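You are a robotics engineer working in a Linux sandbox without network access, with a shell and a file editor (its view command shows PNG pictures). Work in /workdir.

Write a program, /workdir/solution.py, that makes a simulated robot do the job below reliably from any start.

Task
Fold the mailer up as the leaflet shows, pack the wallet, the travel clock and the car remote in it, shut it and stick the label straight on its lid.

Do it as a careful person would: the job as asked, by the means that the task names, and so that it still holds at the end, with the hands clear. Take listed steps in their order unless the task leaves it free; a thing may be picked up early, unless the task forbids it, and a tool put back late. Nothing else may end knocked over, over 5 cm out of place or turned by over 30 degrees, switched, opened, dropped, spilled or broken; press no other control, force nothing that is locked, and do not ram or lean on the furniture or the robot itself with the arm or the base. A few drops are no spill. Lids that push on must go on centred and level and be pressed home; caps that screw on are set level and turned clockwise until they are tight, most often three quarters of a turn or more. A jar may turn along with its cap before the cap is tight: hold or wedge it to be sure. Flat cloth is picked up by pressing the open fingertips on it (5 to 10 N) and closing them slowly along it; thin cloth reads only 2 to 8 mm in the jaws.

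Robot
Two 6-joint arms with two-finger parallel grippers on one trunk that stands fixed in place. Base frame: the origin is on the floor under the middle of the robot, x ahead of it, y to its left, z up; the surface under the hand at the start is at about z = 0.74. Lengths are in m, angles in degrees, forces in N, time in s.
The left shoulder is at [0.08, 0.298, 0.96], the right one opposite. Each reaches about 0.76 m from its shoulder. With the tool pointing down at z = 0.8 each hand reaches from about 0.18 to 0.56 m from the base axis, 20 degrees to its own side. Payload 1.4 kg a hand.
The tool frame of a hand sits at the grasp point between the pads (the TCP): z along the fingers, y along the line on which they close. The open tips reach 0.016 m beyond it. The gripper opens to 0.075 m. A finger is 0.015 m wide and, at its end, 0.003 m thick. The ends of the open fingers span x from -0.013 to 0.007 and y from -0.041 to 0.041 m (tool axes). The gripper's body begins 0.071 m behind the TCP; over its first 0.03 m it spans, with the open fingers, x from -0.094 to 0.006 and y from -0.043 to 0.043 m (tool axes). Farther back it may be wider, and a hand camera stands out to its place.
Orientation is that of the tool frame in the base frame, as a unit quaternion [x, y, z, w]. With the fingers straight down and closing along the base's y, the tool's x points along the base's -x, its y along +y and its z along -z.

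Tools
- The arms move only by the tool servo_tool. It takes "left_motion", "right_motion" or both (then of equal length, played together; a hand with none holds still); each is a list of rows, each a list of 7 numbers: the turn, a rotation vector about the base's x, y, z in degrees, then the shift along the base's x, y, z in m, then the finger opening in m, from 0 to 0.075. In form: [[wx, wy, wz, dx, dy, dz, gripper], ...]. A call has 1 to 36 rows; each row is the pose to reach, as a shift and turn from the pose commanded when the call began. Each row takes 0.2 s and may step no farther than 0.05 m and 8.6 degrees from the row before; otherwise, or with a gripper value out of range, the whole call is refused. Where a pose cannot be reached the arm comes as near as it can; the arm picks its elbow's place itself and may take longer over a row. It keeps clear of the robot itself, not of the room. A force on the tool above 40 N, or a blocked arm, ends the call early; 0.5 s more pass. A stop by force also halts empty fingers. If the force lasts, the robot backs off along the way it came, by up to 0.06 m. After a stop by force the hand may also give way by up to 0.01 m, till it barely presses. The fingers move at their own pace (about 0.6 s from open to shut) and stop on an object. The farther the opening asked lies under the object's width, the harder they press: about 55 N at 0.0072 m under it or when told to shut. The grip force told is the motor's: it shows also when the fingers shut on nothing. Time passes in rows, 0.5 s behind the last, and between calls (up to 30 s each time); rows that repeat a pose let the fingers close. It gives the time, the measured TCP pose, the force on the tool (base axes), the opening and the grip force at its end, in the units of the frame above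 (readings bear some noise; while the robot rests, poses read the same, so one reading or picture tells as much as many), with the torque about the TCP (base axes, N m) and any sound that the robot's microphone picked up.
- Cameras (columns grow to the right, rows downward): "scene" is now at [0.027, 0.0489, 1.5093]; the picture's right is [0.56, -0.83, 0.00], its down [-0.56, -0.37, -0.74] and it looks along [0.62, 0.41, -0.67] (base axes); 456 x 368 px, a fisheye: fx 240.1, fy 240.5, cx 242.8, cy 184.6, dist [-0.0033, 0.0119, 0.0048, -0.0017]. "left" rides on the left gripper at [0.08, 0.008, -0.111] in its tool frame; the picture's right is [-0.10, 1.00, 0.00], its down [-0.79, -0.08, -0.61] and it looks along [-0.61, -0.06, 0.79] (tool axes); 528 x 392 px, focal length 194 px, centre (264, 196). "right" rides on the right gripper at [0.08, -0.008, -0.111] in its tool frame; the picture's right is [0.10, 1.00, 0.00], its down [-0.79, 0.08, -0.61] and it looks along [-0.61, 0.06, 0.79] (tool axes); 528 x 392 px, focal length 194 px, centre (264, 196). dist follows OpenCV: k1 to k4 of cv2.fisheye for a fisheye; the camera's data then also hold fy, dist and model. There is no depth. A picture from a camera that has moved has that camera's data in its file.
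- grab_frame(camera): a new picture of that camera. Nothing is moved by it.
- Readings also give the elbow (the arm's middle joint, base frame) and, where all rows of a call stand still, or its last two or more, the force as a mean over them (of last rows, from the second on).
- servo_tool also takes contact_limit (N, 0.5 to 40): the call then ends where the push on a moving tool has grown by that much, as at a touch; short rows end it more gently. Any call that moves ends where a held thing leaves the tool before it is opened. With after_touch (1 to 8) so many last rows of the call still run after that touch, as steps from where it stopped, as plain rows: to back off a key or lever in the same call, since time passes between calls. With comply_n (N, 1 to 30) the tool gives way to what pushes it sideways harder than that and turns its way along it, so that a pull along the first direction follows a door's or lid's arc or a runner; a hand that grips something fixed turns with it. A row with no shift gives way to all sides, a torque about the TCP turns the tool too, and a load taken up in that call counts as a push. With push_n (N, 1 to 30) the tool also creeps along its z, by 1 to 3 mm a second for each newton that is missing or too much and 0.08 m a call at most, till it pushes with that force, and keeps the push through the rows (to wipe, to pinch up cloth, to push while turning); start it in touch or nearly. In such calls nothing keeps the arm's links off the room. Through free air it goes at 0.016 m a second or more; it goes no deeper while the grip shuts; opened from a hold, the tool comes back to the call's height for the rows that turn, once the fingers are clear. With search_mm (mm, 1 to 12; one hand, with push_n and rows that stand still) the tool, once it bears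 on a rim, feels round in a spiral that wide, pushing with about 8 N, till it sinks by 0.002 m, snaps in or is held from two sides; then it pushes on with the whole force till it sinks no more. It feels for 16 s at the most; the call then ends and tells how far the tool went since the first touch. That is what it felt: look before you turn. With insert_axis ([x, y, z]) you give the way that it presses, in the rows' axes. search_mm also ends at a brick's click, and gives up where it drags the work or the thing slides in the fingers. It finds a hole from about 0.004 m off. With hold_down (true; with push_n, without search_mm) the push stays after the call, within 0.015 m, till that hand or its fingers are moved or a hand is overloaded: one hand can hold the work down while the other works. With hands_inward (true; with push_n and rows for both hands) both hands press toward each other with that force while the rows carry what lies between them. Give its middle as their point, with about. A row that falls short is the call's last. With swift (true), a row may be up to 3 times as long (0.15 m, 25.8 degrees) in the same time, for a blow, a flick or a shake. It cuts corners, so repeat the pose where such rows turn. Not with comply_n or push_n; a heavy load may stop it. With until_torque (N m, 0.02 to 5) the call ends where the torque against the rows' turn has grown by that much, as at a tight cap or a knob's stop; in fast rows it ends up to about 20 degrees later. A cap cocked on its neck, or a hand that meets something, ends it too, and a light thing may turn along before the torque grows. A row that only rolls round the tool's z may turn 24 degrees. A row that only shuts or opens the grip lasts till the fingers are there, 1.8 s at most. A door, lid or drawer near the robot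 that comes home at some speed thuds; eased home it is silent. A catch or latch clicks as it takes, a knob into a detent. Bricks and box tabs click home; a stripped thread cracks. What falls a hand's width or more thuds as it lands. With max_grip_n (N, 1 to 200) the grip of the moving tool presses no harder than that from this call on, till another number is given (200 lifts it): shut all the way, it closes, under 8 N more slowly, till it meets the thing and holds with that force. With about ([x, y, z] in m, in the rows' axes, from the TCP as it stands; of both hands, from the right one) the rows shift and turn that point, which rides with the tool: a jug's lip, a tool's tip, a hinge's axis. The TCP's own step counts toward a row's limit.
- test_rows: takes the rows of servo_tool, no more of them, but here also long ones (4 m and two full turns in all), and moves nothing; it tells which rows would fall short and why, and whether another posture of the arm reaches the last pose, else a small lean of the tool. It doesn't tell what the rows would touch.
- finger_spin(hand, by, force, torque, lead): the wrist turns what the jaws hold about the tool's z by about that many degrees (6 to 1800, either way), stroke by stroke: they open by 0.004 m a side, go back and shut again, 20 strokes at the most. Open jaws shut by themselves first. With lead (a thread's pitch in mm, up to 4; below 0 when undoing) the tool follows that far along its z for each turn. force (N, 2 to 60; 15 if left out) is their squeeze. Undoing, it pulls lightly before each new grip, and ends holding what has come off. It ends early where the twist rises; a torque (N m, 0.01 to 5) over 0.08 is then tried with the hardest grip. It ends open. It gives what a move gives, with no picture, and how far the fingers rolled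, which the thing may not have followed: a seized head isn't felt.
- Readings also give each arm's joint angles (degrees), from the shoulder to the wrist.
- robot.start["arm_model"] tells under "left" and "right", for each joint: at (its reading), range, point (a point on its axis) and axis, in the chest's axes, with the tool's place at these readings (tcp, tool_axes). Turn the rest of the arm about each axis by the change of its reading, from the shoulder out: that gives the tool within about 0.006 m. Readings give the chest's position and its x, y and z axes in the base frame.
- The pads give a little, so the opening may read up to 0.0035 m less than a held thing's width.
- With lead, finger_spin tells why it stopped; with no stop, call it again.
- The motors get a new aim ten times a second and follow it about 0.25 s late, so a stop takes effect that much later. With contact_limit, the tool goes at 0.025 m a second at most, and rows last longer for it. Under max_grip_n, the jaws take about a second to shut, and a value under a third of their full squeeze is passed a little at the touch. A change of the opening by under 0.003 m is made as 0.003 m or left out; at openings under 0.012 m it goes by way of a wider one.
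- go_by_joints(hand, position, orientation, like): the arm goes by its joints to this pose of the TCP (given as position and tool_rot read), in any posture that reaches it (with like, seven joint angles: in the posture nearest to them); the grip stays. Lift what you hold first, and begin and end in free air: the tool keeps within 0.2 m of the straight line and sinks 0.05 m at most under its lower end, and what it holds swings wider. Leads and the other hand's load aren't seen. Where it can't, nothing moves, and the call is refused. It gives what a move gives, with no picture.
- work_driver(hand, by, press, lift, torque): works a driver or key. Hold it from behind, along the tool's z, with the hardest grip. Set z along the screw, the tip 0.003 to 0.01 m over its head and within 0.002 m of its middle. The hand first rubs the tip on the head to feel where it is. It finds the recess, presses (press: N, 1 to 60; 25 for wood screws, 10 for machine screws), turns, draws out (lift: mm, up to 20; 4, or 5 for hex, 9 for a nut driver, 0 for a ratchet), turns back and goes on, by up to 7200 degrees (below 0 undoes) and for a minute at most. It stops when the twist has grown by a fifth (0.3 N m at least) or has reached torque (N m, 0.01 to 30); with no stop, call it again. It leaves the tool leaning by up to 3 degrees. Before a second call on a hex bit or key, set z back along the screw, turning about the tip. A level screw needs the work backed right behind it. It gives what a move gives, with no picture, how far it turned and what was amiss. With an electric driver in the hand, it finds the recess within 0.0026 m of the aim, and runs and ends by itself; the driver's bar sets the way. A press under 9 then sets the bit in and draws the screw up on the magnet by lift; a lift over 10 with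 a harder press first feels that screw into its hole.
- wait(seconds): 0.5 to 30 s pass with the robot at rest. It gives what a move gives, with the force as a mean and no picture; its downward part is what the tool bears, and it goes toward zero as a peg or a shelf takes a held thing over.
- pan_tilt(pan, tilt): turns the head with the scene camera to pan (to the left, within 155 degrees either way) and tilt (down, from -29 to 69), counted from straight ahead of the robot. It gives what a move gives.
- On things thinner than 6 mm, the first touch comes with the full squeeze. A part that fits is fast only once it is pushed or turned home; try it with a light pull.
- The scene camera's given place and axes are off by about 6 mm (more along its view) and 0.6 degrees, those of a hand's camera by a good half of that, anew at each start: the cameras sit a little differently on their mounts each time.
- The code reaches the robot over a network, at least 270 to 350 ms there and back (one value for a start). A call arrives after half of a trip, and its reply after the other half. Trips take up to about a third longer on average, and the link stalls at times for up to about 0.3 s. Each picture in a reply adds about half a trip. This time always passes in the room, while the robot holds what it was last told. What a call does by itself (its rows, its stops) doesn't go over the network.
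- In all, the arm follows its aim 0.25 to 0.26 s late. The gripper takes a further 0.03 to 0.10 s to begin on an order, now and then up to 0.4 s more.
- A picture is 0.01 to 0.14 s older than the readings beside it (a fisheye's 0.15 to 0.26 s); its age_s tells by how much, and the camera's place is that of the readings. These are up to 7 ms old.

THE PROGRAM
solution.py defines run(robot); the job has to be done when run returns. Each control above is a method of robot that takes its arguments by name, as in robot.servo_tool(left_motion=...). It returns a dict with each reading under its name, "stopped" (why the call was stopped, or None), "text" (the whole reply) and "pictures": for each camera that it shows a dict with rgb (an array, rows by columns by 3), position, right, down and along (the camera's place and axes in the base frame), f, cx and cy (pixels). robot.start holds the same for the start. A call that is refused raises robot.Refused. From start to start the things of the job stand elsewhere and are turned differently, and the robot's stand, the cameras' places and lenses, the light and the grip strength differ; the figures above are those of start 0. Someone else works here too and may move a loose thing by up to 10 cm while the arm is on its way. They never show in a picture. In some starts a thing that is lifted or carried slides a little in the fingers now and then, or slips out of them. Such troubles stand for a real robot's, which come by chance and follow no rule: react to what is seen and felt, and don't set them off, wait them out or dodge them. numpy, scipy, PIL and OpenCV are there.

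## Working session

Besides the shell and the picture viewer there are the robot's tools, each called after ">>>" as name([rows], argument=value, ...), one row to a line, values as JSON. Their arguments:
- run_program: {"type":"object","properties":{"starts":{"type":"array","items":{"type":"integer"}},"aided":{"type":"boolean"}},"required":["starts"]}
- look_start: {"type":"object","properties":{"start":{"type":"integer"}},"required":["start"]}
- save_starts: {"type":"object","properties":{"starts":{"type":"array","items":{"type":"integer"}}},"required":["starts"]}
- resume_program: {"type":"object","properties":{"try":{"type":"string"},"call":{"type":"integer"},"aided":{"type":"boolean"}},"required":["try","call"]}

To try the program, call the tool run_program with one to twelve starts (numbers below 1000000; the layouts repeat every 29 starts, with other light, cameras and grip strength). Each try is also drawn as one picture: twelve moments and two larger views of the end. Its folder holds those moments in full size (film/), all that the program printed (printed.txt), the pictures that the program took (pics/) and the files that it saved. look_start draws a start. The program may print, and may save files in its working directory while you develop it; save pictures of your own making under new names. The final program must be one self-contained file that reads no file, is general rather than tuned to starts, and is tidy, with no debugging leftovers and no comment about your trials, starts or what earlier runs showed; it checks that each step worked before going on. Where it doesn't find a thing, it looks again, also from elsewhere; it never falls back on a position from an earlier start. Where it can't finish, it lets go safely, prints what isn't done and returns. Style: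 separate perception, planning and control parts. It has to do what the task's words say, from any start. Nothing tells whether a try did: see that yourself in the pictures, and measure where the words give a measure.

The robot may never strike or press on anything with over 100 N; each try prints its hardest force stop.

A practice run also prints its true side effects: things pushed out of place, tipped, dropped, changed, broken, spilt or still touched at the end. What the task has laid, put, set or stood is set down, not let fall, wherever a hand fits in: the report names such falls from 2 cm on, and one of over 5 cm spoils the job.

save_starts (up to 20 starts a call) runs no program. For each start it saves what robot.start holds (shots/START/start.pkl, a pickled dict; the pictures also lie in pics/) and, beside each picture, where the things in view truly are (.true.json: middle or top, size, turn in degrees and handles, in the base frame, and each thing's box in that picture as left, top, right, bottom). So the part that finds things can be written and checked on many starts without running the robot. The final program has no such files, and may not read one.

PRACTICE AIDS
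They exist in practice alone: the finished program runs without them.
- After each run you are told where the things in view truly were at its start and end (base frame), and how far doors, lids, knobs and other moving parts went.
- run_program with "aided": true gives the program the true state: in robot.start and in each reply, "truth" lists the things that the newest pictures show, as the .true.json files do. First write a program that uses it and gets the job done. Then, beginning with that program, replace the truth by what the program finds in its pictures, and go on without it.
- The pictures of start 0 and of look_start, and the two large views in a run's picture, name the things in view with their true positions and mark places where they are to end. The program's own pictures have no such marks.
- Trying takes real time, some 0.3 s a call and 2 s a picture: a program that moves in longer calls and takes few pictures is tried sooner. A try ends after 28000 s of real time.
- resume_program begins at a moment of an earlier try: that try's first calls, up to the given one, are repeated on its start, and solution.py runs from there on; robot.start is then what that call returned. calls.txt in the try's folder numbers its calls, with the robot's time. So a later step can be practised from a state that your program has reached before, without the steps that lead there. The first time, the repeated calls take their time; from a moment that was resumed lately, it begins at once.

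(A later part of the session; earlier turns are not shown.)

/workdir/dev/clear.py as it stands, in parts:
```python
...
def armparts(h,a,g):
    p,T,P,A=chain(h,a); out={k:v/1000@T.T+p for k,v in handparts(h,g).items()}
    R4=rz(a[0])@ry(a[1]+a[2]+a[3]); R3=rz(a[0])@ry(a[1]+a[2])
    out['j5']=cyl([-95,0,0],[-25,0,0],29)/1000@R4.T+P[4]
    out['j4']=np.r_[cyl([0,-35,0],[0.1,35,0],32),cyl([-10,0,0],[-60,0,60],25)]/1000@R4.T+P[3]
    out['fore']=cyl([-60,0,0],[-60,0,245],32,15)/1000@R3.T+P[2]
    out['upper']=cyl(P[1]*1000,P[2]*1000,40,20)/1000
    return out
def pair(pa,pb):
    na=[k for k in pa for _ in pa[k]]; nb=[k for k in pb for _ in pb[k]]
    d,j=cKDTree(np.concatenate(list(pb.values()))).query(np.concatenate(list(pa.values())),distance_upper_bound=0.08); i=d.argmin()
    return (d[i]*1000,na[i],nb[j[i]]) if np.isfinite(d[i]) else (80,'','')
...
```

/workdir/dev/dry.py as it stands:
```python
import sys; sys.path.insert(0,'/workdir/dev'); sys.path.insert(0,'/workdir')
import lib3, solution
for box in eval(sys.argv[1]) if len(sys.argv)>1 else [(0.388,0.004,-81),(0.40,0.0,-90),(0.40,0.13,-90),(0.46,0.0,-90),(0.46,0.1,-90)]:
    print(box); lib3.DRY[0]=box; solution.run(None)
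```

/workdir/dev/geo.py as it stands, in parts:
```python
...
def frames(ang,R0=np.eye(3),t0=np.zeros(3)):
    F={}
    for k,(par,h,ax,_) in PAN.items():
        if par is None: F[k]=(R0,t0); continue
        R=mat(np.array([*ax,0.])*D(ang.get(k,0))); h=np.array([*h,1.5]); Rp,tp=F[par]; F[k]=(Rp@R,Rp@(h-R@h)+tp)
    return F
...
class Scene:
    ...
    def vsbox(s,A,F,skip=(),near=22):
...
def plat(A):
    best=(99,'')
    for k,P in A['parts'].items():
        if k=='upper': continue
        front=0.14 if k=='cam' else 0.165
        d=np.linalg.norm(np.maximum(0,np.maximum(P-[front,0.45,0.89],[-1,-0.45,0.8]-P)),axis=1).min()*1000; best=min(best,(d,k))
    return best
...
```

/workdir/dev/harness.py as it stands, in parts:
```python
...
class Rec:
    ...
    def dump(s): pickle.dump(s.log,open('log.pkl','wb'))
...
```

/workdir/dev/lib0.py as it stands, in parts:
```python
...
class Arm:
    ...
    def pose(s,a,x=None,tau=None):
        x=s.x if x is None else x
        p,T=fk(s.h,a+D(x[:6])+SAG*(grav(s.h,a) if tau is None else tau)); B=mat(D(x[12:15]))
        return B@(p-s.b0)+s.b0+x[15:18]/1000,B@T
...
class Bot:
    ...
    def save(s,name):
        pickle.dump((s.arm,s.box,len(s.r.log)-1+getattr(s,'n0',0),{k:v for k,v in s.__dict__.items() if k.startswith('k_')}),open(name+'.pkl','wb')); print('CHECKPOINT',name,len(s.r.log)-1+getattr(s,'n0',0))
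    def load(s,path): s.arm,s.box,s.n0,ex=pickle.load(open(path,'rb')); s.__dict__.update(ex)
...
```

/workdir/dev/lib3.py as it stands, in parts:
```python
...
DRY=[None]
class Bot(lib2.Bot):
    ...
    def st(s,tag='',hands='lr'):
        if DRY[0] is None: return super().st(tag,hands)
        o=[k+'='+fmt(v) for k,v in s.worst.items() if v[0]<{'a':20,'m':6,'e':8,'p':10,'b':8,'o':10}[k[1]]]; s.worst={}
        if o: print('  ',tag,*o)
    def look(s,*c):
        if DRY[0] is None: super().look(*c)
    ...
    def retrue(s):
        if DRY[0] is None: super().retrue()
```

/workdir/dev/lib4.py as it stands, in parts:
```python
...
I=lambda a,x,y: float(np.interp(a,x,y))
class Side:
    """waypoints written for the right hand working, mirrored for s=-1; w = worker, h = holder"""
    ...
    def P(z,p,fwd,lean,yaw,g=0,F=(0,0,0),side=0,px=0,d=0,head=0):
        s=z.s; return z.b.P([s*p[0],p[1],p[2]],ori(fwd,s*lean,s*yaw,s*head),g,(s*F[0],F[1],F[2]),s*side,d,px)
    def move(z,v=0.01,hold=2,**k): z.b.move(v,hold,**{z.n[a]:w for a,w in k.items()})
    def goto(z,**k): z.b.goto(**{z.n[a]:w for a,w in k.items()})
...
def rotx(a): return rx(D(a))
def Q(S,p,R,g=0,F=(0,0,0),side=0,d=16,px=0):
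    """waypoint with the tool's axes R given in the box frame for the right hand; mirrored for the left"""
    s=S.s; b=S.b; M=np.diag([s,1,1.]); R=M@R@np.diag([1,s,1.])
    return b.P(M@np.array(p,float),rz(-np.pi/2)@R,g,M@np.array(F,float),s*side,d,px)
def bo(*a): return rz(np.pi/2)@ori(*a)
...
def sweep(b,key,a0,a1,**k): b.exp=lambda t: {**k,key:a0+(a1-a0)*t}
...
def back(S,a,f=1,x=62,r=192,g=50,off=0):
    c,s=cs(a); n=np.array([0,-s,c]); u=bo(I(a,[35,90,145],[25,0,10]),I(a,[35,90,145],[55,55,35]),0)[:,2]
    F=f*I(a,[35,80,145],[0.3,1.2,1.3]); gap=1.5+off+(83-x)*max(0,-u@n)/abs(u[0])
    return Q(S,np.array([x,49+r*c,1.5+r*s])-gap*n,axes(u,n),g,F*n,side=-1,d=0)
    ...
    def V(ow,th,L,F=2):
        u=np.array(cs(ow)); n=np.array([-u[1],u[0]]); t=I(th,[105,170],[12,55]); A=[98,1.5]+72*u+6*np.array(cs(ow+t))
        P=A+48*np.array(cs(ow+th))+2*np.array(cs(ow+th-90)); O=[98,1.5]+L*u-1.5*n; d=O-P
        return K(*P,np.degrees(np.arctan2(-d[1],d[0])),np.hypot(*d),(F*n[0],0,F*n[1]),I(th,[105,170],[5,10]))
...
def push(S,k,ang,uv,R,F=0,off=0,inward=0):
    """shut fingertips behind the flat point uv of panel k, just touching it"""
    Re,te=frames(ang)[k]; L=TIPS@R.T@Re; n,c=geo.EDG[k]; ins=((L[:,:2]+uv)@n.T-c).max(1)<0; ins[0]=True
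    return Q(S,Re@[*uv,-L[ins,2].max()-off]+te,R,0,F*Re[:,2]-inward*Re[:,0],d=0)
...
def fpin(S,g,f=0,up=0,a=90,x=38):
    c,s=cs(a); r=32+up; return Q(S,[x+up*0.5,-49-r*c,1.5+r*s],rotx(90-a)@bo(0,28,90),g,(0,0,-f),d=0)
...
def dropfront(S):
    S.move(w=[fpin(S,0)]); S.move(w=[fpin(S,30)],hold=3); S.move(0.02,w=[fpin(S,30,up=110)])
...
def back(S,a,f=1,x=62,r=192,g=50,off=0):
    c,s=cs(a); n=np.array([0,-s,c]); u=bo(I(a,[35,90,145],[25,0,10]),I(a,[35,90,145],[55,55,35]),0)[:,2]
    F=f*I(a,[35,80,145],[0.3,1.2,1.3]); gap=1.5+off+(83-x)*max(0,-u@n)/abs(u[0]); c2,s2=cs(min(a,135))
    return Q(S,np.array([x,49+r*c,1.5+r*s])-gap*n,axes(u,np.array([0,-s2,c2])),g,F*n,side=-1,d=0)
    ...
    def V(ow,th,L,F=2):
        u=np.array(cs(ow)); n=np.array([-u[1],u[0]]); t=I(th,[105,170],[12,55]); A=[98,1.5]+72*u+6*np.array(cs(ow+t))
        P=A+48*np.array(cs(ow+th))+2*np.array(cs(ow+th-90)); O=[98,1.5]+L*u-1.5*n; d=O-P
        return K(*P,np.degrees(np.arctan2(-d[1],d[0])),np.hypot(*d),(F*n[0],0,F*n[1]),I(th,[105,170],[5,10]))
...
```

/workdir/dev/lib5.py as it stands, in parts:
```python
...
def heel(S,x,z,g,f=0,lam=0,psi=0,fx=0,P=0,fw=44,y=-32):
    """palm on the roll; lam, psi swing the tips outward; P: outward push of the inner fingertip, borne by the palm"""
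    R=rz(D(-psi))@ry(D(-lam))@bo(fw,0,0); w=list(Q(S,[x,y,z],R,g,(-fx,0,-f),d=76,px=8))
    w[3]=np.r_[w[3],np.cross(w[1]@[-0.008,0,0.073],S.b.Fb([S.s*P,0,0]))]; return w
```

```bash
cd /workdir; cat > solution.py <<'E'
import sys; sys.path.insert(0,'/workdir/dev')
from lib5 import *
def run(robot):
    b=Bot(robot); b.load('/workdir/runs/077_start11/p.pkl'); R,L=Side(b,1),Side(b,-1); S=R; w='r'; h='right'
    try:
        b.move(r=[heel(S,96,75,22,12)]); st=dict(fw=90,bw=59,liw=50,row=90,rwt=90,riw=90,rfe=90,rbe=90); b.exp=st; b.skip=('fw','riw','rwt','row','rfe','rbe')
        dropfront(L); b.st('free','')
        L.goto(w=L.P([200,60,200],20,40,90,50)); L.goto(w=back(L,55,0,x=120,off=10)); L.move(w=[back(L,55,0,off=10)]); b.st('at',''); b.exp=None
        for a in (70,80,90,100):
            L.move(0.015,w=[back(L,x) for x in (a-5,a)]); b.st('bw%d'%a,'l')
        L.move(0.015,w=[back(L,a,0) for a in range(95,79,-5)]+[back(L,80,0,off=20),back(L,80,0,x=170,off=20)]); b.st('rest','')
        b.save('p'); b.look('l')
    finally: b.r.dump()
E
python3 dev/dry.py "[(0.41,0.035,-89)]"
```

```text
(0.41, 0.035, -89)
   free aa=9:rail/j5 lb=0:f+/fw rb=0:rail/rwt
   at lb=7:f-/tf rb=0:rail/rwt
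```

>>> resume_program(try="077_start11", call=145, aided=true)

```text
start 11: the program ran to its end; ended at 425 s after 13 calls; force stops 0; side effects: post box right inner is still touched; post box right roll is still touched; picture: runs/078_start11/film.png
truly, at the start (base frame, m): mailer middle [0.388, 0.004, 0.741], turned -81.0 degrees; wallet middle [0.401, 0.49, 0.748], turned 153.0 degrees; mailer inside top [0.392, 0.005, 0.743], turned -81.0 degrees; travel clock middle [0.325, 0.33, 0.748], turned 50.0 degrees; car remote middle [0.535, -0.195, 0.748], turned 34.0 degrees; label middle [0.376, -0.354, 0.815], turned -106.0 degrees; mailer left inner wall middle [0.355, 0.213, 0.741], turned to -0.0 degrees (shut 90.0, open 0.0); mailer left wall top middle [0.361, 0.175, 0.741], turned to -0.0 degrees (shut 90.0, open 0.0); mailer left outer wall middle [0.367, 0.137, 0.741], turned to -0.0 degrees (shut 90.0, open 0.0); label feeder middle [0.422, -0.367, 0.777], turned -106.0 degrees; mailer left back ear middle [0.451, 0.133, 0.741], turned to 0.0 degrees (shut 90.0, open 0.0); mailer left front ear middle [0.288, 0.107, 0.741], turned to -0.0 degrees (shut 90.0, open 0.0); mailer left lid wing middle [0.534, 0.142, 0.741], turned to 0.0 degrees (shut 90.0, open 0.0); mailer back wall middle [0.471, 0.018, 0.741], turned to -0.0 degrees (shut 90.0, open 0.0); mailer front wall middle [0.305, -0.009, 0.741], turned to 0.0 degrees (shut 90.0, open 0.0); mailer lid middle [0.553, 0.031, 0.741], turned to -0.0 degrees (shut 90.0, open 0.0)
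truly, at the end (base frame, m): mailer middle [0.396, 0.039, 0.744], turned -80.0 degrees; wallet middle [0.401, 0.49, 0.748], turned 153.0 degrees; mailer inside top [0.4, 0.04, 0.746], turned -80.0 degrees; travel clock middle [0.325, 0.33, 0.748], turned 50.0 degrees; car remote middle [0.535, -0.195, 0.748], turned 34.0 degrees; mailer right outer wall middle [0.412, -0.059, 0.778], turned to 89.6 degrees (shut 90.0, open 0.0); mailer right inner wall middle [0.411, -0.052, 0.778], turned to 87.7 degrees (shut 90.0, open 0.0); mailer right front ear middle [0.385, -0.06, 0.776], turned to 89.4 degrees (shut 90.0, open 0.0); mailer left lid wing middle [0.452, 0.161, 0.861], turned to 0.0 degrees (shut 90.0, open 0.0); mailer right lid wing middle [0.489, -0.062, 0.856], turned to 1.3 degrees (shut 90.0, open 0.0); mailer back wall middle [0.455, 0.048, 0.779], turned to 71.6 degrees (shut 90.0, open 0.0); mailer front wall middle [0.347, 0.03, 0.779], turned to 90.0 degrees (shut 90.0, open 0.0); mailer lid middle [0.471, 0.049, 0.86], turned to 11.8 degrees (shut 90.0, open 0.0); mailer tuck flap middle [0.479, 0.049, 0.938], turned to 1.5 degrees (shut 90.0, open 0.0); mailer left back ear middle [0.435, 0.163, 0.779], turned to -1.3 degrees (shut 90.0, open 0.0); mailer left inner wall middle [0.362, 0.233, 0.777], turned to 46.8 degrees (shut 90.0, open 0.0)
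truly, parts that move: mailer left inner wall turns from 90 (shut) to 0 (open) degrees: -0 at the start, -0 to 46.8 on the way, 46.8 at the end; mailer left wall top turns from 90 (shut) to 0 (open) degrees: -0 at the start, -0 to -0 on the way, -0 at the end; mailer left outer wall turns from 90 (shut) to 0 (open) degrees: -0 at the start, -0 to 0.6 on the way, 0.6 at the end; mailer left back ear turns from 90 (shut) to 0 (open) degrees: 0 at the start, -1.3 to 0 on the way, -1.3 at the end; mailer left front ear turns from 90 (shut) to 0 (open) degrees: -0 at the start, -1.2 to -0 on the way, -1.2 at the end; mailer left lid wing turns from 90 (shut) to 0 (open) degrees: 0 at the start, 0 to 0 on the way, 0 at the end; mailer back wall turns from 90 (shut) to 0 (open) degrees: -0 at the start, -0 to 71.6 on the way, 71.6 at the end; mailer front wall turns from 90 (shut) to 0 (open) degrees: 0 at the start, 0 to 90 on the way, 90 at the end
free bw=60 fw=90 liw=47 rbe=89 rfe=89 riw=86 row=90 rwt=94 [0 2 2] 1 0
at bw=60 fw=90 rbe=89 rfe=89 riw=86 row=90 rwt=94 [0 1 2] 1 0
bw70 l [-63 116 177] [ 0  1 -1] bw=70 fw=90 rbe=89 rfe=89 riw=86 row=90 rwt=94 [0 1 2] 1 1
bw80 l [-65  85 188] [-1  5  0] bw=71 fw=90 l=8 rbe=89 rfe=89 riw=86 row=90 rwt=94 tf=2 [-2 -4  6] 4 2
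bw90 l [-67  55 192] [-1  5  0] bw=71 fw=90 l=16 rbe=89 rfe=89 riw=87 row=90 rwt=94 tf=3 [ -4 -11   7] 8 3
bw100 l [-68  22 188] [-1  5  1] bw=72 fw=90 l=29 rbe=89 rfe=89 riw=87 row=90 rwt=93 tf=3 [ -5 -14   6] 9 2
rest bw=72 fw=90 l=12 rbe=89 rfe=89 riw=88 row=90 rwt=92 [ -4 -13   4] 9 1
CHECKPOINT p 157
```

```bash
cd /workdir; cat runs/067_start0/solution.py; for s in 0 11 15 19; do echo == $s; cut -c1-200 runs/067_start$s/printed.txt | tail -12; done; for r in 046 047 050; do echo == $r; cat runs/${r}_start11/solution.py;  cut -c1-160 runs/${r}_start11/printed.txt; done
```

```text
import time
def run(robot):
    t=time.time(); robot.wait(seconds=20); print(round(t%1000),round(time.time()%1000))
== 0
810 820
== 11
811 820
== 15
811 821
== 19
811 820
== 046
import sys; sys.path.insert(0,'/workdir/dev')
from lib4 import *
def run(robot):
    b=Bot(robot); b.load('/workdir/runs/005_start11/cal.pkl'); R,L=Side(b,1),Side(b,-1)
    try:
        prise(R); b.retrue(); b.goto(l=L.P([100,0,140],10,0,0)); b.goto(l=L.P([256,0,100],10,0,0)); b.goto(r=R.P([100,0,160],10,0,0)); b.st('swap','')
        prise(L); b.retrue(); b.goto(r=R.P([60,0,150],10,20,0)); b.goto(r=R.P([240,0,130],0,30,0,30)); b.st('both',''); b.save('iw')
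    finally: b.r.dump()
p40 riw=22 rwt=15 [0 0 2] 0 0
peak riw=95 rwt=6 [0 0 1] 0 0
rest riw=48 rwt=1 [0 0 1] 0 0
swap riw=48 rwt=1 [0 0 2] 0 0
p40 liw=23 lwt=15 [0 0 2] 0 0
peak liw=91 lwt=9 [0 0 2] 0 0
rest liw=46 lwt=3 [0 0 1] 0 0
both liw=46 lwt=3 riw=48 rwt=1 [0 0 2] 0 0
CHECKPOINT iw 48
== 047
import sys; sys.path.insert(0,'/workdir/dev')
from lib4 import *
def run(robot):
    b=Bot(robot); b.load('/workdir/runs/046_start11/iw.pkl'); R,L=Side(b,1),Side(b,-1)
    def both(*ks,v=0.01,hold=2): b.move(v,hold,l=[grip(L,**k) for k in ks],r=[grip(R,**k) for k in ks])
    try:
        b.goto(l=grip(L,50,g=30,r=110),r=grip(R,50,g=30,r=110))
        both(dict(a=50,g=30)); both(dict(a=50),hold=4); b.st('pinch')
        both(*[dict(a=a,fz=2) for a in range(55,91,5)]); b.st('90')
        both(dict(lift=10)); b.box=np.array([0.40,0.03,D(-90)]); both(dict(lift=10),dict(lift=0)); b.st('moved')
        both(dict(g=12),hold=3); both(dict(g=12,fw=-25)); both(dict(fw=-25),hold=4); b.st('regrip'); b.look('l')
        for a0,a1 in((0,20),(20,50),(50,80)):
            both(*[dict(fw=-25,tilt=t,dy=t*.4,fz=5) for t in range(a0+5,a1+1,5)]); b.st('t%d'%a1)
        b.look('scene'); wait(b,3)
        both(*[dict(fw=-25,tilt=t,dy=t*.4,fz=2) for t in range(75,-1,-5)]); b.st('flat')
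        both(dict(g=12,fw=-25),hold=3); both(dict(g=12,fw=45)); both(dict(fw=45),hold=4); b.st('regrip')
        b.box[0]=0.35
        both(dict(fw=45))
        for a0,a1 in((0,20),(20,50),(50,75)):
            both(*[dict(fw=45,tilt=-t,dy=-t*.6,fz=5) for t in range(a0+5,a1+1,5)]); b.st('t%d'%a1)
        b.look('scene'); wait(b,3)
        both(*[dict(fw=45,tilt=-t,dy=-t*.6,fz=2) for t in range(70,-1,-5)]); b.st('flat'); b.look('scene'); b.save('bent')
    finally: b.r.dump()
pinch l [-205   -2   38] [0 1 1] r [205  -2  39] [ 0 -1  0] liw=47 lwt=2 riw=48 rwt=1 [0 0 2] 0 0
90 l [-174   -1   50] [-2 -3  3] r [174   1  50] [ 0 -1  2] liw=82 lwt=8 riw=84 rwt=5 [0 3 2] 0 0
moved l [-175   -2   50] [ 0 -1  2] r [176   0  51] [0 0 2] liw=80 lwt=9 riw=83 rwt=7 [2 1 2] 1 0
regrip l [-175    0   50] [0 0 0] r [175  -1  51] [ 1 -4  1] liw=77 low=3 lwt=10 riw=79 row=4 rwt=7 [ 0 12  2] 0 0
t20 l [-174  -14   54] [1 3 0] r [176 -17  54] [-2  4  0] liw=81 low=-2 lwt=10 riw=82 row=1 rwt=7 [ 1  4 16] 0 11
t50 l [-174  -41   64] [1 3 0] r [176 -44  62] [-2  3  1] liw=86 low=-7 lwt=10 riw=88 row=-6 rwt=7 [  1 -12  45] 0 40
t80 l [-175  -65   50] [ 0 -1  5] r [176 -67  48] [ 1 -1  7] liw=88 low=-6 lwt=7 riw=89 row=-6 rwt=6 [  1 -31  50] -1 69
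flat l [-175    3   52] [-1 -4  3] r [176   3  49] [ 1 -5  2] liw=84 lwt=7 riw=86 rwt=4 [ 1 11  8] 0 7
regrip l [-174   -2   48] [0 1 0] r [174  -2  49] [-1  1  0] liw=74 low=7 lwt=9 riw=77 row=7 rwt=7 [  0 -22   2] 0 0
t20 l [-175    0   56] [ 0 -2  1] r [176   2  57] [ 0 -3  1] liw=82 low=-1 lwt=9 riw=83 rwt=6 [  0 -31  29] 0 21
t50 l [-176   24   62] [ 0 -3  1] r [176  26  62] [ 0 -2  1] liw=80 low=1 lwt=9 riw=82 row=2 rwt=6 [  0 -16  51] 0 49
t75 l [-175   44   48] [-1 -5  2] r [175  45  47] [ 1 -3  1] liw=79 low=3 lwt=9 riw=81 row=2 rwt=6 [ 0  0 54] 0 73
flat l [-174   -7   44] [0 0 1] r [175  -6  45] [0 0 1] liw=77 low=4 lwt=9 rbe=1 riw=79 row=4 rwt=6 [  0 -27   3] 0 1
CHECKPOINT bent 75
== 050
import sys; sys.path.insert(0,'/workdir/dev')
from lib4 import *
def run(robot):
    b=Bot(robot); b.load('/workdir/runs/047_start11/bent.pkl'); R,L=Side(b,1),Side(b,-1); b.box=np.array([.35,.03,D(-90)])
    def both(*ks,v=0.01,hold=2): b.move(v,hold,l=[grip(L,**k) for k in ks],r=[grip(R,**k) for k in ks])
    try:
        b.box[0]=0.435; both(dict(fw=45,lift=3),dict(fw=45),dict(fw=45,a=72,fz=2)); b.st('moved')
        b.move(l=[grip(L,72,45,g=12)],hold=3); b.retrue(); b.move(l=[grip(L,72,g=12)]); b.move(l=[grip(L,72)],hold=4)
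        b.move(l=[grip(L,72,fz=12)]); b.move(r=[grip(R,72,45,g=30),grip(R,55,20,g=30),grip(R,55,g=30,r=130)],hold=3); b.st('anchor')
        b.exp=dict(fw=40,bw=35,liw=72,riw=50); b.skip=('liw',)
        b.goto(r=R.P([60,-130,130],20,15,90)); b.goto(r=R.P([-50,-125,70],18,15,90)); b.move(r=[front(R,40,0,off=15),front(R,40,0)]); b.st('at front'); b.skip=('liw','fw')
        for a0,a1 in((40,90),(90,145)):
            sweep(b,'fw',a0,a1,bw=35,liw=72,riw=50); b.move(0.006,r=[front(R,a) for a in range(a0+5,a1+1,5)]); b.st('fw%d'%a1)
        b.exp=None; wait(b,8); b.st('held')
        b.move(r=[front(R,a,0) for a in range(140,69,-10)]); b.st('fw rest'); b.look('l')
        b.exp=dict(fw=88,bw=35,liw=72,riw=50); b.skip=('liw','tf')
        b.move(0.03,r=[R.P([-50,-90,130],20,15,90)]); b.goto(r=R.P([170,60,200],20,30,90,50)); b.goto(r=back(R,35,0,x=110,off=20)); b.st('to back')
        b.move(r=[back(R,35,0,off=20),back(R,35,0)]); b.st('at back'); b.look('l','r')
        for a0,a1 in((35,65),(65,100),(100,145)):
            sweep(b,'bw',a0,a1,fw=88,liw=72,riw=50); b.move(0.012,r=[back(R,a) for a in range(a0+5,a1+1,5)]); b.st('bw%d'%a1)
        b.exp=None; b.look('l'); wait(b,8); b.st('held')
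        b.move(0.015,r=[back(R,a,0) for a in range(140,84,-5)]+[back(R,85,0,off=20),back(R,85,0,x=170,off=20)]); b.st('bw rest'); b.look('l','r','scene'); b.save('walls')
    finally: b.r.dump()
moved l [-190   -2   44] [1 1 1] r [186  -7  44] [-2  0  2] bw=31 fw=41 liw=59 low=4 lwt=6 riw=68 row=2 rwt=3 [ -5 -27   5] 1 2
anchor l [-191    0   42] [ 0  0 10] r [249  -1 109] [-1 -2  0] bw=31 fw=41 liw=71 riw=49 [0 0 2] 0 0
at front l [-190    0   42] [ 0  1 10] r [ -50 -107   33] [ 3 -2  1] bw=31 fw=41 liw=71 [0 0 2] 0 0
fw90 l [-190    0   42] [ 0  0 10] r [-48 -54  61] [ 3 -5  1] bw=31 fw=85 liw=71 [0 2 2] 0 0
fw145 l [-190    0   42] [ 0  0 10] r [-49  -7  42] [ 3 -6  6] bw=31 fw=137 lfe=-3 liw=71 rfe=-3 [0 2 2] 0 0
held l [-190    0   42] [ 0  0 10] r [-49  -7  41] [ 2 -4  4] bw=31 fw=138 lfe=-4 liw=71 rfe=-4 [0 2 2] 0 0
fw rest l [-190    0   42] [ 0  0 10] r [-48 -78  53] [-2  1  0] bw=31 fw=81 liw=71 [0 2 2] 0 0
to back l [-190    0   42] [1 0 9] r [ 97 194 128] [ 1 -4  1] bw=31 fw=81 liw=71 [0 2 2] 0 0
at back l [-190    0   42] [ 0  0 10] r [ 63 213  94] [-1  7 -1] bw=33 fw=81 liw=71 [0 2 2] 0 0
bw65 l [-190    0   42] [ 0  0 10] r [ 62 140 170] [-1  6  0] bw=60 fw=81 l=5 liw=71 low=2 [0 2 8] 0 3
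bw100 l [-190    0   42] [ 0  1 10] r [ 63  17 188] [1 2 0] bw=96 fw=81 l=7 liw=71 low=3 tf=2 [0 1 7] 0 3
bw145 l [-190    0   42] [ 0  1 10] r [  63 -106  112] [1 1 3] bw=137 fw=81 l=12 lbe=-3 liw=71 tf=2 [0 1 2] 0 0
held l [-190    0   42] [ 0  0 10] r [  63 -107  112] [1 1 2] bw=137 fw=81 l=12 lbe=-4 liw=71 tf=2 [0 1 2] 0 0
bw rest l [-190    0   42] [ 0  0 10] r [170  80 194] [-1 -3 -1] bw=79 fw=81 liw=71 riw=49 [0 1 2] 0 0
CHECKPOINT walls 104
```

```bash
cd /workdir; cat >> dev/lib5.py <<'E'
def reanchor(b):
    if DRY[0] is not None: return
    for h,A in b.arm.items():
        A.des=A.cmd=ik(h,np.array(b.last[h+'_position']),Rot.from_quat(b.last[h+'_tool_rot']).as_matrix())[0]; A.goal=A.pose(A.cmd); A.F=np.zeros(3)
BOX=dict(fw=90,bw=90,**{k+n:90 for k in 'rl' for n in('ow','wt','iw','fe','be')})
def tpin(S,g,f=0,up=0,a=0,x=30,r=30,ln=20,fy=0):
    c,s=cs(a); r=r+up; return Q(S,[x,49-r*s,167.5+r*c],rotx(a)@bo(0,ln,90),g,(0,fy,-f),d=0)
def wing(S,a,f=1,r=48,v=55,off=0,yaw=-90):
    F=f*I(a,[0,15,160],[0,3.5,3]); R=bo(0,I(a,[0,160],[50,60]),yaw,I(a,[0,40,160],[10,0,-45]))
    return push(S,'rlw',dict(bw=90,rlw=a),np.array([87+r,120+v]),R,F,off)
def foldwing(S,top=160):
    b=S.b; w=S.n['w']; st=dict(BOX,**getattr(b,'k_st',{})); b.exp=st; b.skip=(w+'lw','tf')
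    S.goto(w=S.P([200,90,200],0,45,-60)); S.move(0.02,w=[wing(S,0,0,r=90,off=20),wing(S,0,0,off=12)],hold=0); b.st('at wing','')
    for a0,a1 in((0,40),(40,100),(100,top)):
        sweep(b,w+'lw',a0,a1,**st); S.move(0.006,w=[wing(S,a) for a in range(a0+5,a1+1,5)]); b.st('w%d'%a1,'lr')
    b.exp=None; S.move(w=[wing(S,a,0) for a in range(top-10,79,-10)]+[wing(S,80,0,off=20),wing(S,80,0,off=70,v=100)]); b.st('rest','')
    b.k_st={**getattr(b,'k_st',{}),w+'lw':95}
E
cat > solution.py <<'E'
import sys; sys.path.insert(0,'/workdir/dev')
from lib5 import *
def run(robot):
    b=Bot(robot); b.load('/workdir/runs/071_start11/V.pkl'); b.n0=234; R,L=Side(b,1),Side(b,-1); reanchor(b); b.arm['left'].g=0.018
    try:
        b.move(l=[heel(L,95,85,20)],r=[fpin(R,0)]); b.move(0.02,l=[heel(L,95,170,20,y=-60)]); b.goto(l=L.P([220,0,200],10,30,0)); dropfront(R); b.retrue(); b.st('free',''); b.save('box')
        b.exp=BOX; b.skip=('tf',)
        b.goto(r=R.P([180,-20,260],0,30,30)); b.goto(l=tpin(L,30,up=70)); b.move(l=[tpin(L,30)],hold=0); b.move(l=[tpin(L,0)],hold=4); b.move(l=[tpin(L,0,10)]); b.st('tuck','l')
        foldwing(R); b.look('r','scene'); b.save('wingR')
    finally: b.r.dump()
E
python3 dev/dry.py "[(0.41,0.035,-89),(0.45,0.0,-90),(0.40,0.1,-90)]"
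```

```text
(0.41, 0.035, -89)
UNREACHABLE left [0.458 0.071 1.023] [-27.898  53.86   14.008 102.751  17.727  61.07 ]Traceback (most recent call last):
  File "/workdir/dev/dry.py", line 4, in <module>
    print(box); lib3.DRY[0]=box; solution.run(None)
                                 ~~~~~~~~~~~~^^^^^^
  File "/workdir/solution.py", line 8, in run
    b.goto(r=R.P([180,-20,260],0,30,30)); b.goto(l=tpin(L,30,up=70)); b.move(l=[tpin(L,30)],hold=0); b.move(l=[tpin(L,0)],hold=4); b.move(l=[tpin(L,0,10)]); b.st('tuck','l')
                                                                      ~~~~~~^^^^^^^^^^^^^^^^^^^^^^^
  File "/workdir/dev/lib2.py", line 25, in move
    s.play({{'l':'left','r':'right'}[h]:s.lpath({'l':'left','r':'right'}[h],w,v) for h,w in k.items()},hold)
                                        ~~~~~~~^^^^^^^^^^^^^^^^^^^^^^^^^^^^^^^^^
  File "/workdir/dev/lib5.py", line 17, in lpath
    if m<0: raise RuntimeError('UNREACHABLE %s %s %s'%(h,p,np.degrees(a).round()))
            ^^^^^^^^^^^^^^^^^^^^^^^^^^^^^^^^^^^^^^^^^^^^^^^^^^^^^^^^^^^^^^^^^^^^^^
RuntimeError: UNREACHABLE left [0.458 0.071 0.953] [-28.  55.  14. 102.  18.  61.]
```

```bash
cd /workdir; cat > dev/t17.py <<'E'
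from lib5 import *
def margins(f,boxes=[(0.41,0.035,-90),(0.45,0.0,-90),(0.40,0.1,-90),(0.37,0.03,-90)]):
    out=[]
    for box in boxes:
        for sd in (1,-1):
            b=Bot(None); b.box=np.array([*box[:2],D(box[2])]); S=Side(b,sd); h='right' if sd>0 else 'left'; w=f(S); a,m=ik(h,w[0],w[1]); lim=np.minimum(a-LO,HI-a)
            out.append('%4.0f%s'%(np.degrees(m),'J%d'%(lim.argmin()+1) if lim.min()<=m+1e-9 else 'fa'))
    return ' '.join(out)
if __name__=='__main__':
  for ln in (30,45,60,75):
    for yaw in (90,-90):
      for a in (0,45,90):
        c,s=cs(a); print(ln,yaw,a,margins(lambda S:Q(S,[55,49-35*s,167.5+35*c],rotx(a)@bo(0,ln,yaw),0,d=0)))
  print('V')
  for fw,y,z in ((-25,35,145),(-10,35,145),(0,35,145),(10,10,140),(20,-15,125),(35,-30,100)):
    for ln in (0,20): print(fw,ln,margins(lambda S:Q(S,[10,y,z],bo(fw,ln,90),0,d=0)))
E
cd dev; python3 t17.py
```

```text
30 90 0   21J4   21J4    9fa    9fa   10fa   19J4   28J4   27J4
30 90 45   51J3   41J3   51J6   51J6   61J3   34J3   44J3   35J3
30 90 90  -10J4  -22J4  -10J4  -10J4   -1J4  -36J4  -16J4  -29J4
30 -90 0    4J6   15J6   11J6   11J6   -5J6   23J4    3J6   13J6
30 -90 45    8J6   16J6   14J6   14J6    2J6   25J6    6J6   14J6
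30 -90 90  -14J4  -22J4  -10J4  -10J4   -7J4  -28J4  -23J4  -32J4
45 90 0   37J4   31J4   26fa   26fa   34fa   24J4   43J4   37J4
45 90 45   43J3   36J3   48J3   48J3   51J3   32J3   35J3   29J3
45 90 90  -14J4  -24J4  -12J4  -12J4   -6J4  -35J4  -22J4  -34J4
45 -90 0    5J6   18J6   13J6   13J6   -6J6   27J4    4J6   16J6
45 -90 45   11J6   20J6   16J6   16J6    5J6   31J6   10J6   18J6
45 -90 90  -10J4  -15J4   -5J4   -5J4   -5J4  -18J4  -19J4  -24J4
60 90 0   33J5   30J5   31J5   31J5   38J5   26J4   34J5   30J5
60 90 45   39J3   35J3   43J5   43J5   45J3   29J5   31J3   27J3
60 90 90  -14J4  -21J4  -10J4  -10J4   -7J4  -26J4  -22J4  -31J4
60 -90 0    1J6   19J6   11J6   11J6  -12J6   28J4    0J6   17J6
60 -90 45   11J6   22J6   17J6   17J6    4J6   24J5   10J6   20J6
60 -90 90   -3J4   -6J4    2J4    2J4   -0J4   -8J4  -11J4  -14J4
75 90 0   20J5   14J5   16J5   16J5   27J5   13J5   21J5   15J5
75 90 45   31J5   20J5   24J5   24J5   41J4   11J5   29J3   22J5
75 90 90   -9J4  -13J4   -4J4   -4J4   -5J4  -16J4  -18J4  -22J4
75 -90 0  -14J6   13J5    1J6    1J6  -29J6   14J5  -15J6   11J6
75 -90 45    6J6   16J5   12J6   12J6   -1J6    9J5    5J6   17J5
75 -90 90    5J4    3J4   10J4   10J4    7J4    1J4   -3J4   -5J4
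V
-25 0  -58fa  -36fa  -65fa  -65fa  -77fa  -28J4  -39fa  -26J4
-25 20  -32fa  -19J4  -43fa  -43fa  -46fa  -17J4  -15J4  -10J4
-10 0  -33fa  -16J4  -39fa  -39fa  -54fa   -1J4  -15fa   -5J4
-10 20   -4J4   10J4  -14fa  -14fa  -21fa   15J4   14J4   19J4
0 0  -16fa    5J4  -20fa  -20fa  -38fa   16J4   -4J4   13J4
0 20   15fa   27J4    7fa    7fa   -3fa   30J4   30J4   33J4
10 0   11fa   27J4   10fa   10fa  -13fa   34J4   22J4   30J4
10 20   42J4   46J4   40J4   40J4   25fa   48J4   47J4   50J4
20 0   35J4   45J4   37J4   37J4   11fa   51J4   38J4   45J4
20 20   61J4   63J3   60J4   60J4   53fa   51J3   63J4   56J3
35 0   58J4   60J5   61J5   61J5   38fa   46J3   57J5   58J5
35 20   58J3   43J3   57J3   57J3   70J5   31J3   51J3   39J3
```

```bash
cd /workdir; cat > dev/t18.py <<'E'
from lib5 import *
import itertools, geo
BOXES=[(0.41,0.035,-90),(0.46,0.0,-90),(0.40,0.1,-90)]
def score(f,st,skip,other=None,boxes=BOXES):
    worst={}
    def put(k,v): worst[k]=min(worst.get(k,(1e9,)),v)
    for box in boxes:
        for sd in (1,-1):
            b=Bot(None); b.box=np.array([*box[:2],D(box[2])]); S=Side(b,sd); h,o=('right','left') if sd>0 else ('left','right'); w=f(S); a,m=ik(h,w[0],w[1])
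            put('m',(np.degrees(m),''))
            if m<D(5): return worst
            A=dict(h=h,a=a,parts=geo.armparts(h,a,w[2]),tip=w[0]+w[1]@[0,0,0.016]); put('p',geo.plat(A))
            if sd>0 and box is boxes[0]: put('b',geo.Scene(box).vsbox(A,frames(st),skip,28))
            if other and box is boxes[0]:
                w2=other(Side(b,-sd)); put('aa',geo.pair(A['parts'],geo.armparts(o,ik(o,w2[0],w2[1])[0],w2[2])))
    return worst
if __name__=='__main__':
  for a in (0,40,100,160):
    res=[]
    for ln,yaw,hd in itertools.product((35,50,65),(-60,-30,0,30,60,90),(20,0,-25,-50)):
        w=score(lambda S:push(S,'rlw',dict(bw=90,rlw=a),np.array([135,175]),bo(0,ln,yaw,hd)),dict(BOX,rlw=a),('rlw',),lambda S:tpin(S,0,x=45,ln=45))
        if 'b' in w and w['m'][0]>5: res.append((min(w['m'][0],w['b'][0]*2,w['aa'][0]/2,w['p'][0]),ln,yaw,hd,' '.join(k+'='+fmt(v) for k,v in w.items())))
    print(a); [print('  ',*r[1:]) for r in sorted(res,reverse=True)[:7]]
E
cd dev; time python3 t18.py
```

```text
0
   35 -60 0 m=25: p=99: b=13:f-/rlw aa=80:/
   35 30 -25 m=43: p=99: b=11:f-/rlw aa=80:/
   50 -60 0 m=21: p=99: b=12:f-/rlw aa=80:/
   50 60 0 m=20: p=99: b=11:f+/rlw aa=80:/
   50 0 -25 m=40: p=99: b=10:f+/rlw aa=80:/
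   50 -30 0 m=18: p=99: b=9:f-/rlw aa=80:/
   35 60 0 m=18: p=99: b=10:f+/rlw aa=80:/
40
   35 60 -25 m=52: p=99: b=15:f+/rlw aa=80:/
   50 30 -25 m=40: p=99: b=15:f+/rlw aa=80:/
   35 -60 0 m=30: p=99: b=14:f-/rlw aa=80:/
   35 0 -25 m=51: p=99: b=14:f-/rlw aa=80:/
   35 -30 0 m=29: p=99: b=14:f-/rlw aa=80:/
   35 90 0 m=28: p=99: b=16:f+/rlw aa=80:/
   35 30 0 m=28: p=99: b=14:f+/rlw aa=80:/
100
   50 90 -25 m=44: p=99: b=21:f-/rlw aa=80:/
   50 30 -25 m=43: p=99: b=22:f+/rlw aa=80:/
   50 0 -25 m=42: p=99: b=20:f+/rlw aa=80:/
   35 0 -25 m=57: p=99: b=20:f+/rlw aa=80:/
   50 60 -25 m=44: p=99: b=20:f+/rlw aa=80:/
   50 -30 0 m=37: p=99: b=20:f+/rlw aa=80:/
   50 60 -50 m=33: p=99: b=19:f+/rlw aa=80:/
160
   65 30 -50 m=25: p=99: b=15:f-/l aa=80:/
   65 60 -50 m=25: p=99: b=12:f-/rlw aa=80:/
   65 0 -50 m=24: p=97:j4 b=14:f+/l aa=80:/
   65 90 -50 m=24: p=99: b=16:f-/l aa=80:/
   65 90 -25 m=36: p=99: b=9:f-/tf aa=80:/
   50 0 -50 m=29: p=99: b=9:f+/rlw aa=80:/
   50 30 -50 m=38: p=99: b=5:f+/tf aa=80:/
real	0m6.792s
user	0m6.669s
sys	0m0.073s
```

```bash
cd /workdir; cat >> dev/lib5.py <<'E'
def tpin(S,g,f=0,up=0,a=0,x=45,r=32,ln=45,fy=0):
    c,s=cs(a); r=r+up; return Q(S,[x+up,49-r*s,167.5+r*c],rotx(a)@bo(0,ln,90),g,(0,fy,-f),d=0)
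def wing(S,a,f=1,r=48,v=55,off=0):
    F=f*I(a,[0,15,160],[0,3.5,3]); x=[0,40,100,160]; R=bo(0,I(a,x,[50,45,52,65]),60,I(a,x,[0,-20,-30,-50]))
    return push(S,'rlw',dict(bw=90,rlw=a),np.array([87+r,120+v]),R,F,off)
def holdtuck(S,f=8):
    S.goto(w=S.P([190,20,260],0,45,60)); S.goto(w=tpin(S,30,up=55)); S.move(w=[tpin(S,30)],hold=0); S.move(w=[tpin(S,0)],hold=4); S.move(w=[tpin(S,0,f)]); S.b.st('tuck',S.n['w'])
def droptuck(S):
    S.move(w=[tpin(S,0)]); S.move(w=[tpin(S,30)],hold=3); S.move(0.02,w=[tpin(S,30,up=55)],hold=0)
def foldwing(S,top=160):
    b=S.b; w=S.n['w']; st=dict(BOX,**getattr(b,'k_st',{})); b.exp=st; b.skip=(w+'lw','tf')
    S.goto(w=S.P([200,90,200],0,50,60)); S.move(0.02,w=[wing(S,0,0,r=90,off=20),wing(S,0,0,off=12)],hold=0); b.st('at wing','')
    for a0,a1 in((0,40),(40,100),(100,top)):
        sweep(b,w+'lw',a0,a1,**st); S.move(0.006,w=[wing(S,a) for a in range(a0+5,a1+1,5)]); b.st('w%d'%a1,'lr')
    b.exp=None; S.move(w=[wing(S,a,0) for a in range(top-10,79,-10)]+[wing(S,80,0,off=20),wing(S,80,0,off=70,v=120)]); b.st('rest','')
    b.k_st={**getattr(b,'k_st',{}),w+'lw':95}
E
cat > solution.py <<'E'
import sys; sys.path.insert(0,'/workdir/dev')
from lib5 import *
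def run(robot):
    b=Bot(robot); b.load('/workdir/runs/071_start11/V.pkl'); b.n0=234; R,L=Side(b,1),Side(b,-1); reanchor(b); b.arm['left'].g=0.018
    try:
        b.move(l=[heel(L,95,85,20)],r=[fpin(R,0)]); b.move(0.02,l=[heel(L,95,170,20,y=-60)]); b.goto(l=L.P([220,0,200],10,30,0)); dropfront(R); b.retrue(); b.st('free',''); b.save('box')
        b.exp=BOX; b.skip=('tf',)
        b.goto(r=R.P([200,-20,240],0,45,45)); holdtuck(L)
        foldwing(R); b.look('r','scene'); b.save('wingR')
        droptuck(L); b.retrue(); b.goto(l=L.P([200,90,240],0,50,60)); holdtuck(R); foldwing(L); b.look('l'); b.save('wings')
    finally: b.r.dump()
E
python3 dev/dry.py "[(0.41,0.035,-89),(0.45,0.0,-90),(0.40,0.1,-90)]"
```

```text
(0.41, 0.035, -89)
UNREACHABLE left [0.426 0.237 1.011] [ 3.87  28.969 66.157 88.886 44.956 65.711]
   tuck lb=0:f+/tf lm=-1:J4
   at wing lb=0:f+/tf
   w40 lb=0:f+/tf
   w100 lb=0:f+/tf
   w160 lb=0:f+/tf
UNREACHABLE left [0.496 0.249 0.99 ] [  6.252  55.173  27.941 104.218  49.723  69.815]
   tuck lm=-16:J4
UNREACHABLE left [0.496 0.249 0.95 ] [ 6.259 49.914 47.1   90.322 49.722 69.825]
   at wing lm=-9:J4 rb=0:f+/tf
   w40 rb=0:f+/tf
   w100 rb=0:f+/tf
   w160 rb=0:f+/tf
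(0.45, 0.0, -90)
UNREACHABLE left [0.47  0.201 1.011] [-1.205 41.157 46.36  92.311 45.115 59.956]
   tuck lb=0:f+/tf lm=-4:J4
UNREACHABLE right [ 0.54  -0.212  0.95 ] [ -1.089  67.243  13.108  99.437 -49.013 -65.501]
   at wing rm=-11:J4 lb=0:f+/tf re=-1:far
   w40 lb=0:f+/tf
   w100 lb=0:f+/tf
   w160 lb=0:f+/tf
UNREACHABLE left [0.54  0.212 0.99 ] [  1.537  63.758  14.002 105.124  50.083  64.085]
   tuck lm=-17:J4 le=0:far rm=1:J4
UNREACHABLE left [0.54  0.212 0.95 ] [  1.537  67.625  13.995 101.239  50.083  64.086]Traceback (most recent call last):
  File "/workdir/dev/dry.py", line 4, in <module>
    print(box); lib3.DRY[0]=box; solution.run(None)
                                 ~~~~~~~~~~~~^^^^^^
  File "/workdir/solution.py", line 10, in run
    droptuck(L); b.retrue(); b.goto(l=L.P([200,90,240],0,50,60)); holdtuck(R); foldwing(L); b.look('l'); b.save('wings')
                                                                               ~~~~~~~~^^^
  File "/workdir/dev/lib5.py", line 53, in foldwing
    S.goto(w=S.P([200,90,200],0,50,60)); S.move(0.02,w=[wing(S,0,0,r=90,off=20),wing(S,0,0,off=12)],hold=0); b.st('at wing','')
                                         ~~~~~~^^^^^^^^^^^^^^^^^^^^^^^^^^^^^^^^^^^^^^^^^^^^^^^^^^^^^^^^^^^^
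  File "/workdir/dev/lib4.py", line 9, in move
    def move(z,v=0.01,hold=2,**k): z.b.move(v,hold,**{z.n[a]:w for a,w in k.items()})
                                   ~~~~~~~~^^^^^^^^^^^^^^^^^^^^^^^^^^^^^^^^^^^^^^^^^^
  File "/workdir/dev/lib2.py", line 25, in move
    s.play({{'l':'left','r':'right'}[h]:s.lpath({'l':'left','r':'right'}[h],w,v) for h,w in k.items()},hold)
                                        ~~~~~~~^^^^^^^^^^^^^^^^^^^^^^^^^^^^^^^^^
  File "/workdir/dev/lib5.py", line 17, in lpath
    if m<0: raise RuntimeError('UNREACHABLE %s %s %s'%(h,p,np.degrees(a).round()))
            ^^^^^^^^^^^^^^^^^^^^^^^^^^^^^^^^^^^^^^^^^^^^^^^^^^^^^^^^^^^^^^^^^^^^^^
RuntimeError: UNREACHABLE left [0.52  0.189 0.878] [ 1. 69. 14. 99. 50. 63.]
```

```bash
cd /workdir; python3 - <<'E'
s=open('dev/lib5.py').read()
s=s.replace("R=bo(0,I(a,x,[50,45,52,65]),60,I(a,x,[0,-20,-30,-50]))","R=bo(0,I(a,x,[42,48,52,65]),30,I(a,x,[-22,-25,-30,-50]))")
s=s.replace("S.goto(w=S.P([190,20,260],0,45,60)); S.goto(w=tpin(S,30,up=55))","S.goto(w=S.P([190,20,240],0,50,60,head=-20)); S.goto(w=tpin(S,30,up=50))").replace("w=[tpin(S,30,up=55)]","w=[tpin(S,30,up=50)]")
s=s.replace("S.goto(w=S.P([200,90,200],0,50,60));","S.goto(w=S.P([210,70,170],0,45,30,head=-25));").replace("def tpin(S,g,f=0,up=0,a=0,x=45,r=32,ln=45,fy=0)","def tpin(S,g,f=0,up=0,a=0,x=45,r=32,ln=50,fy=0)")
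open('dev/lib5.py','w').write(s)
s=open('solution.py').read().replace("b.goto(l=L.P([200,90,240],0,50,60))","b.goto(l=L.P([210,50,220],0,50,45,head=-25))")
open('solution.py','w').write(s)
E
python3 dev/dry.py "[(0.41,0.035,-89),(0.45,0.0,-90),(0.38,0.1,-90)]" 2>&1 | grep -v 'b=0:f+/tf$'
```

```text
(0.41, 0.035, -89)
(0.45, 0.0, -90)
(0.38, 0.1, -90)
```

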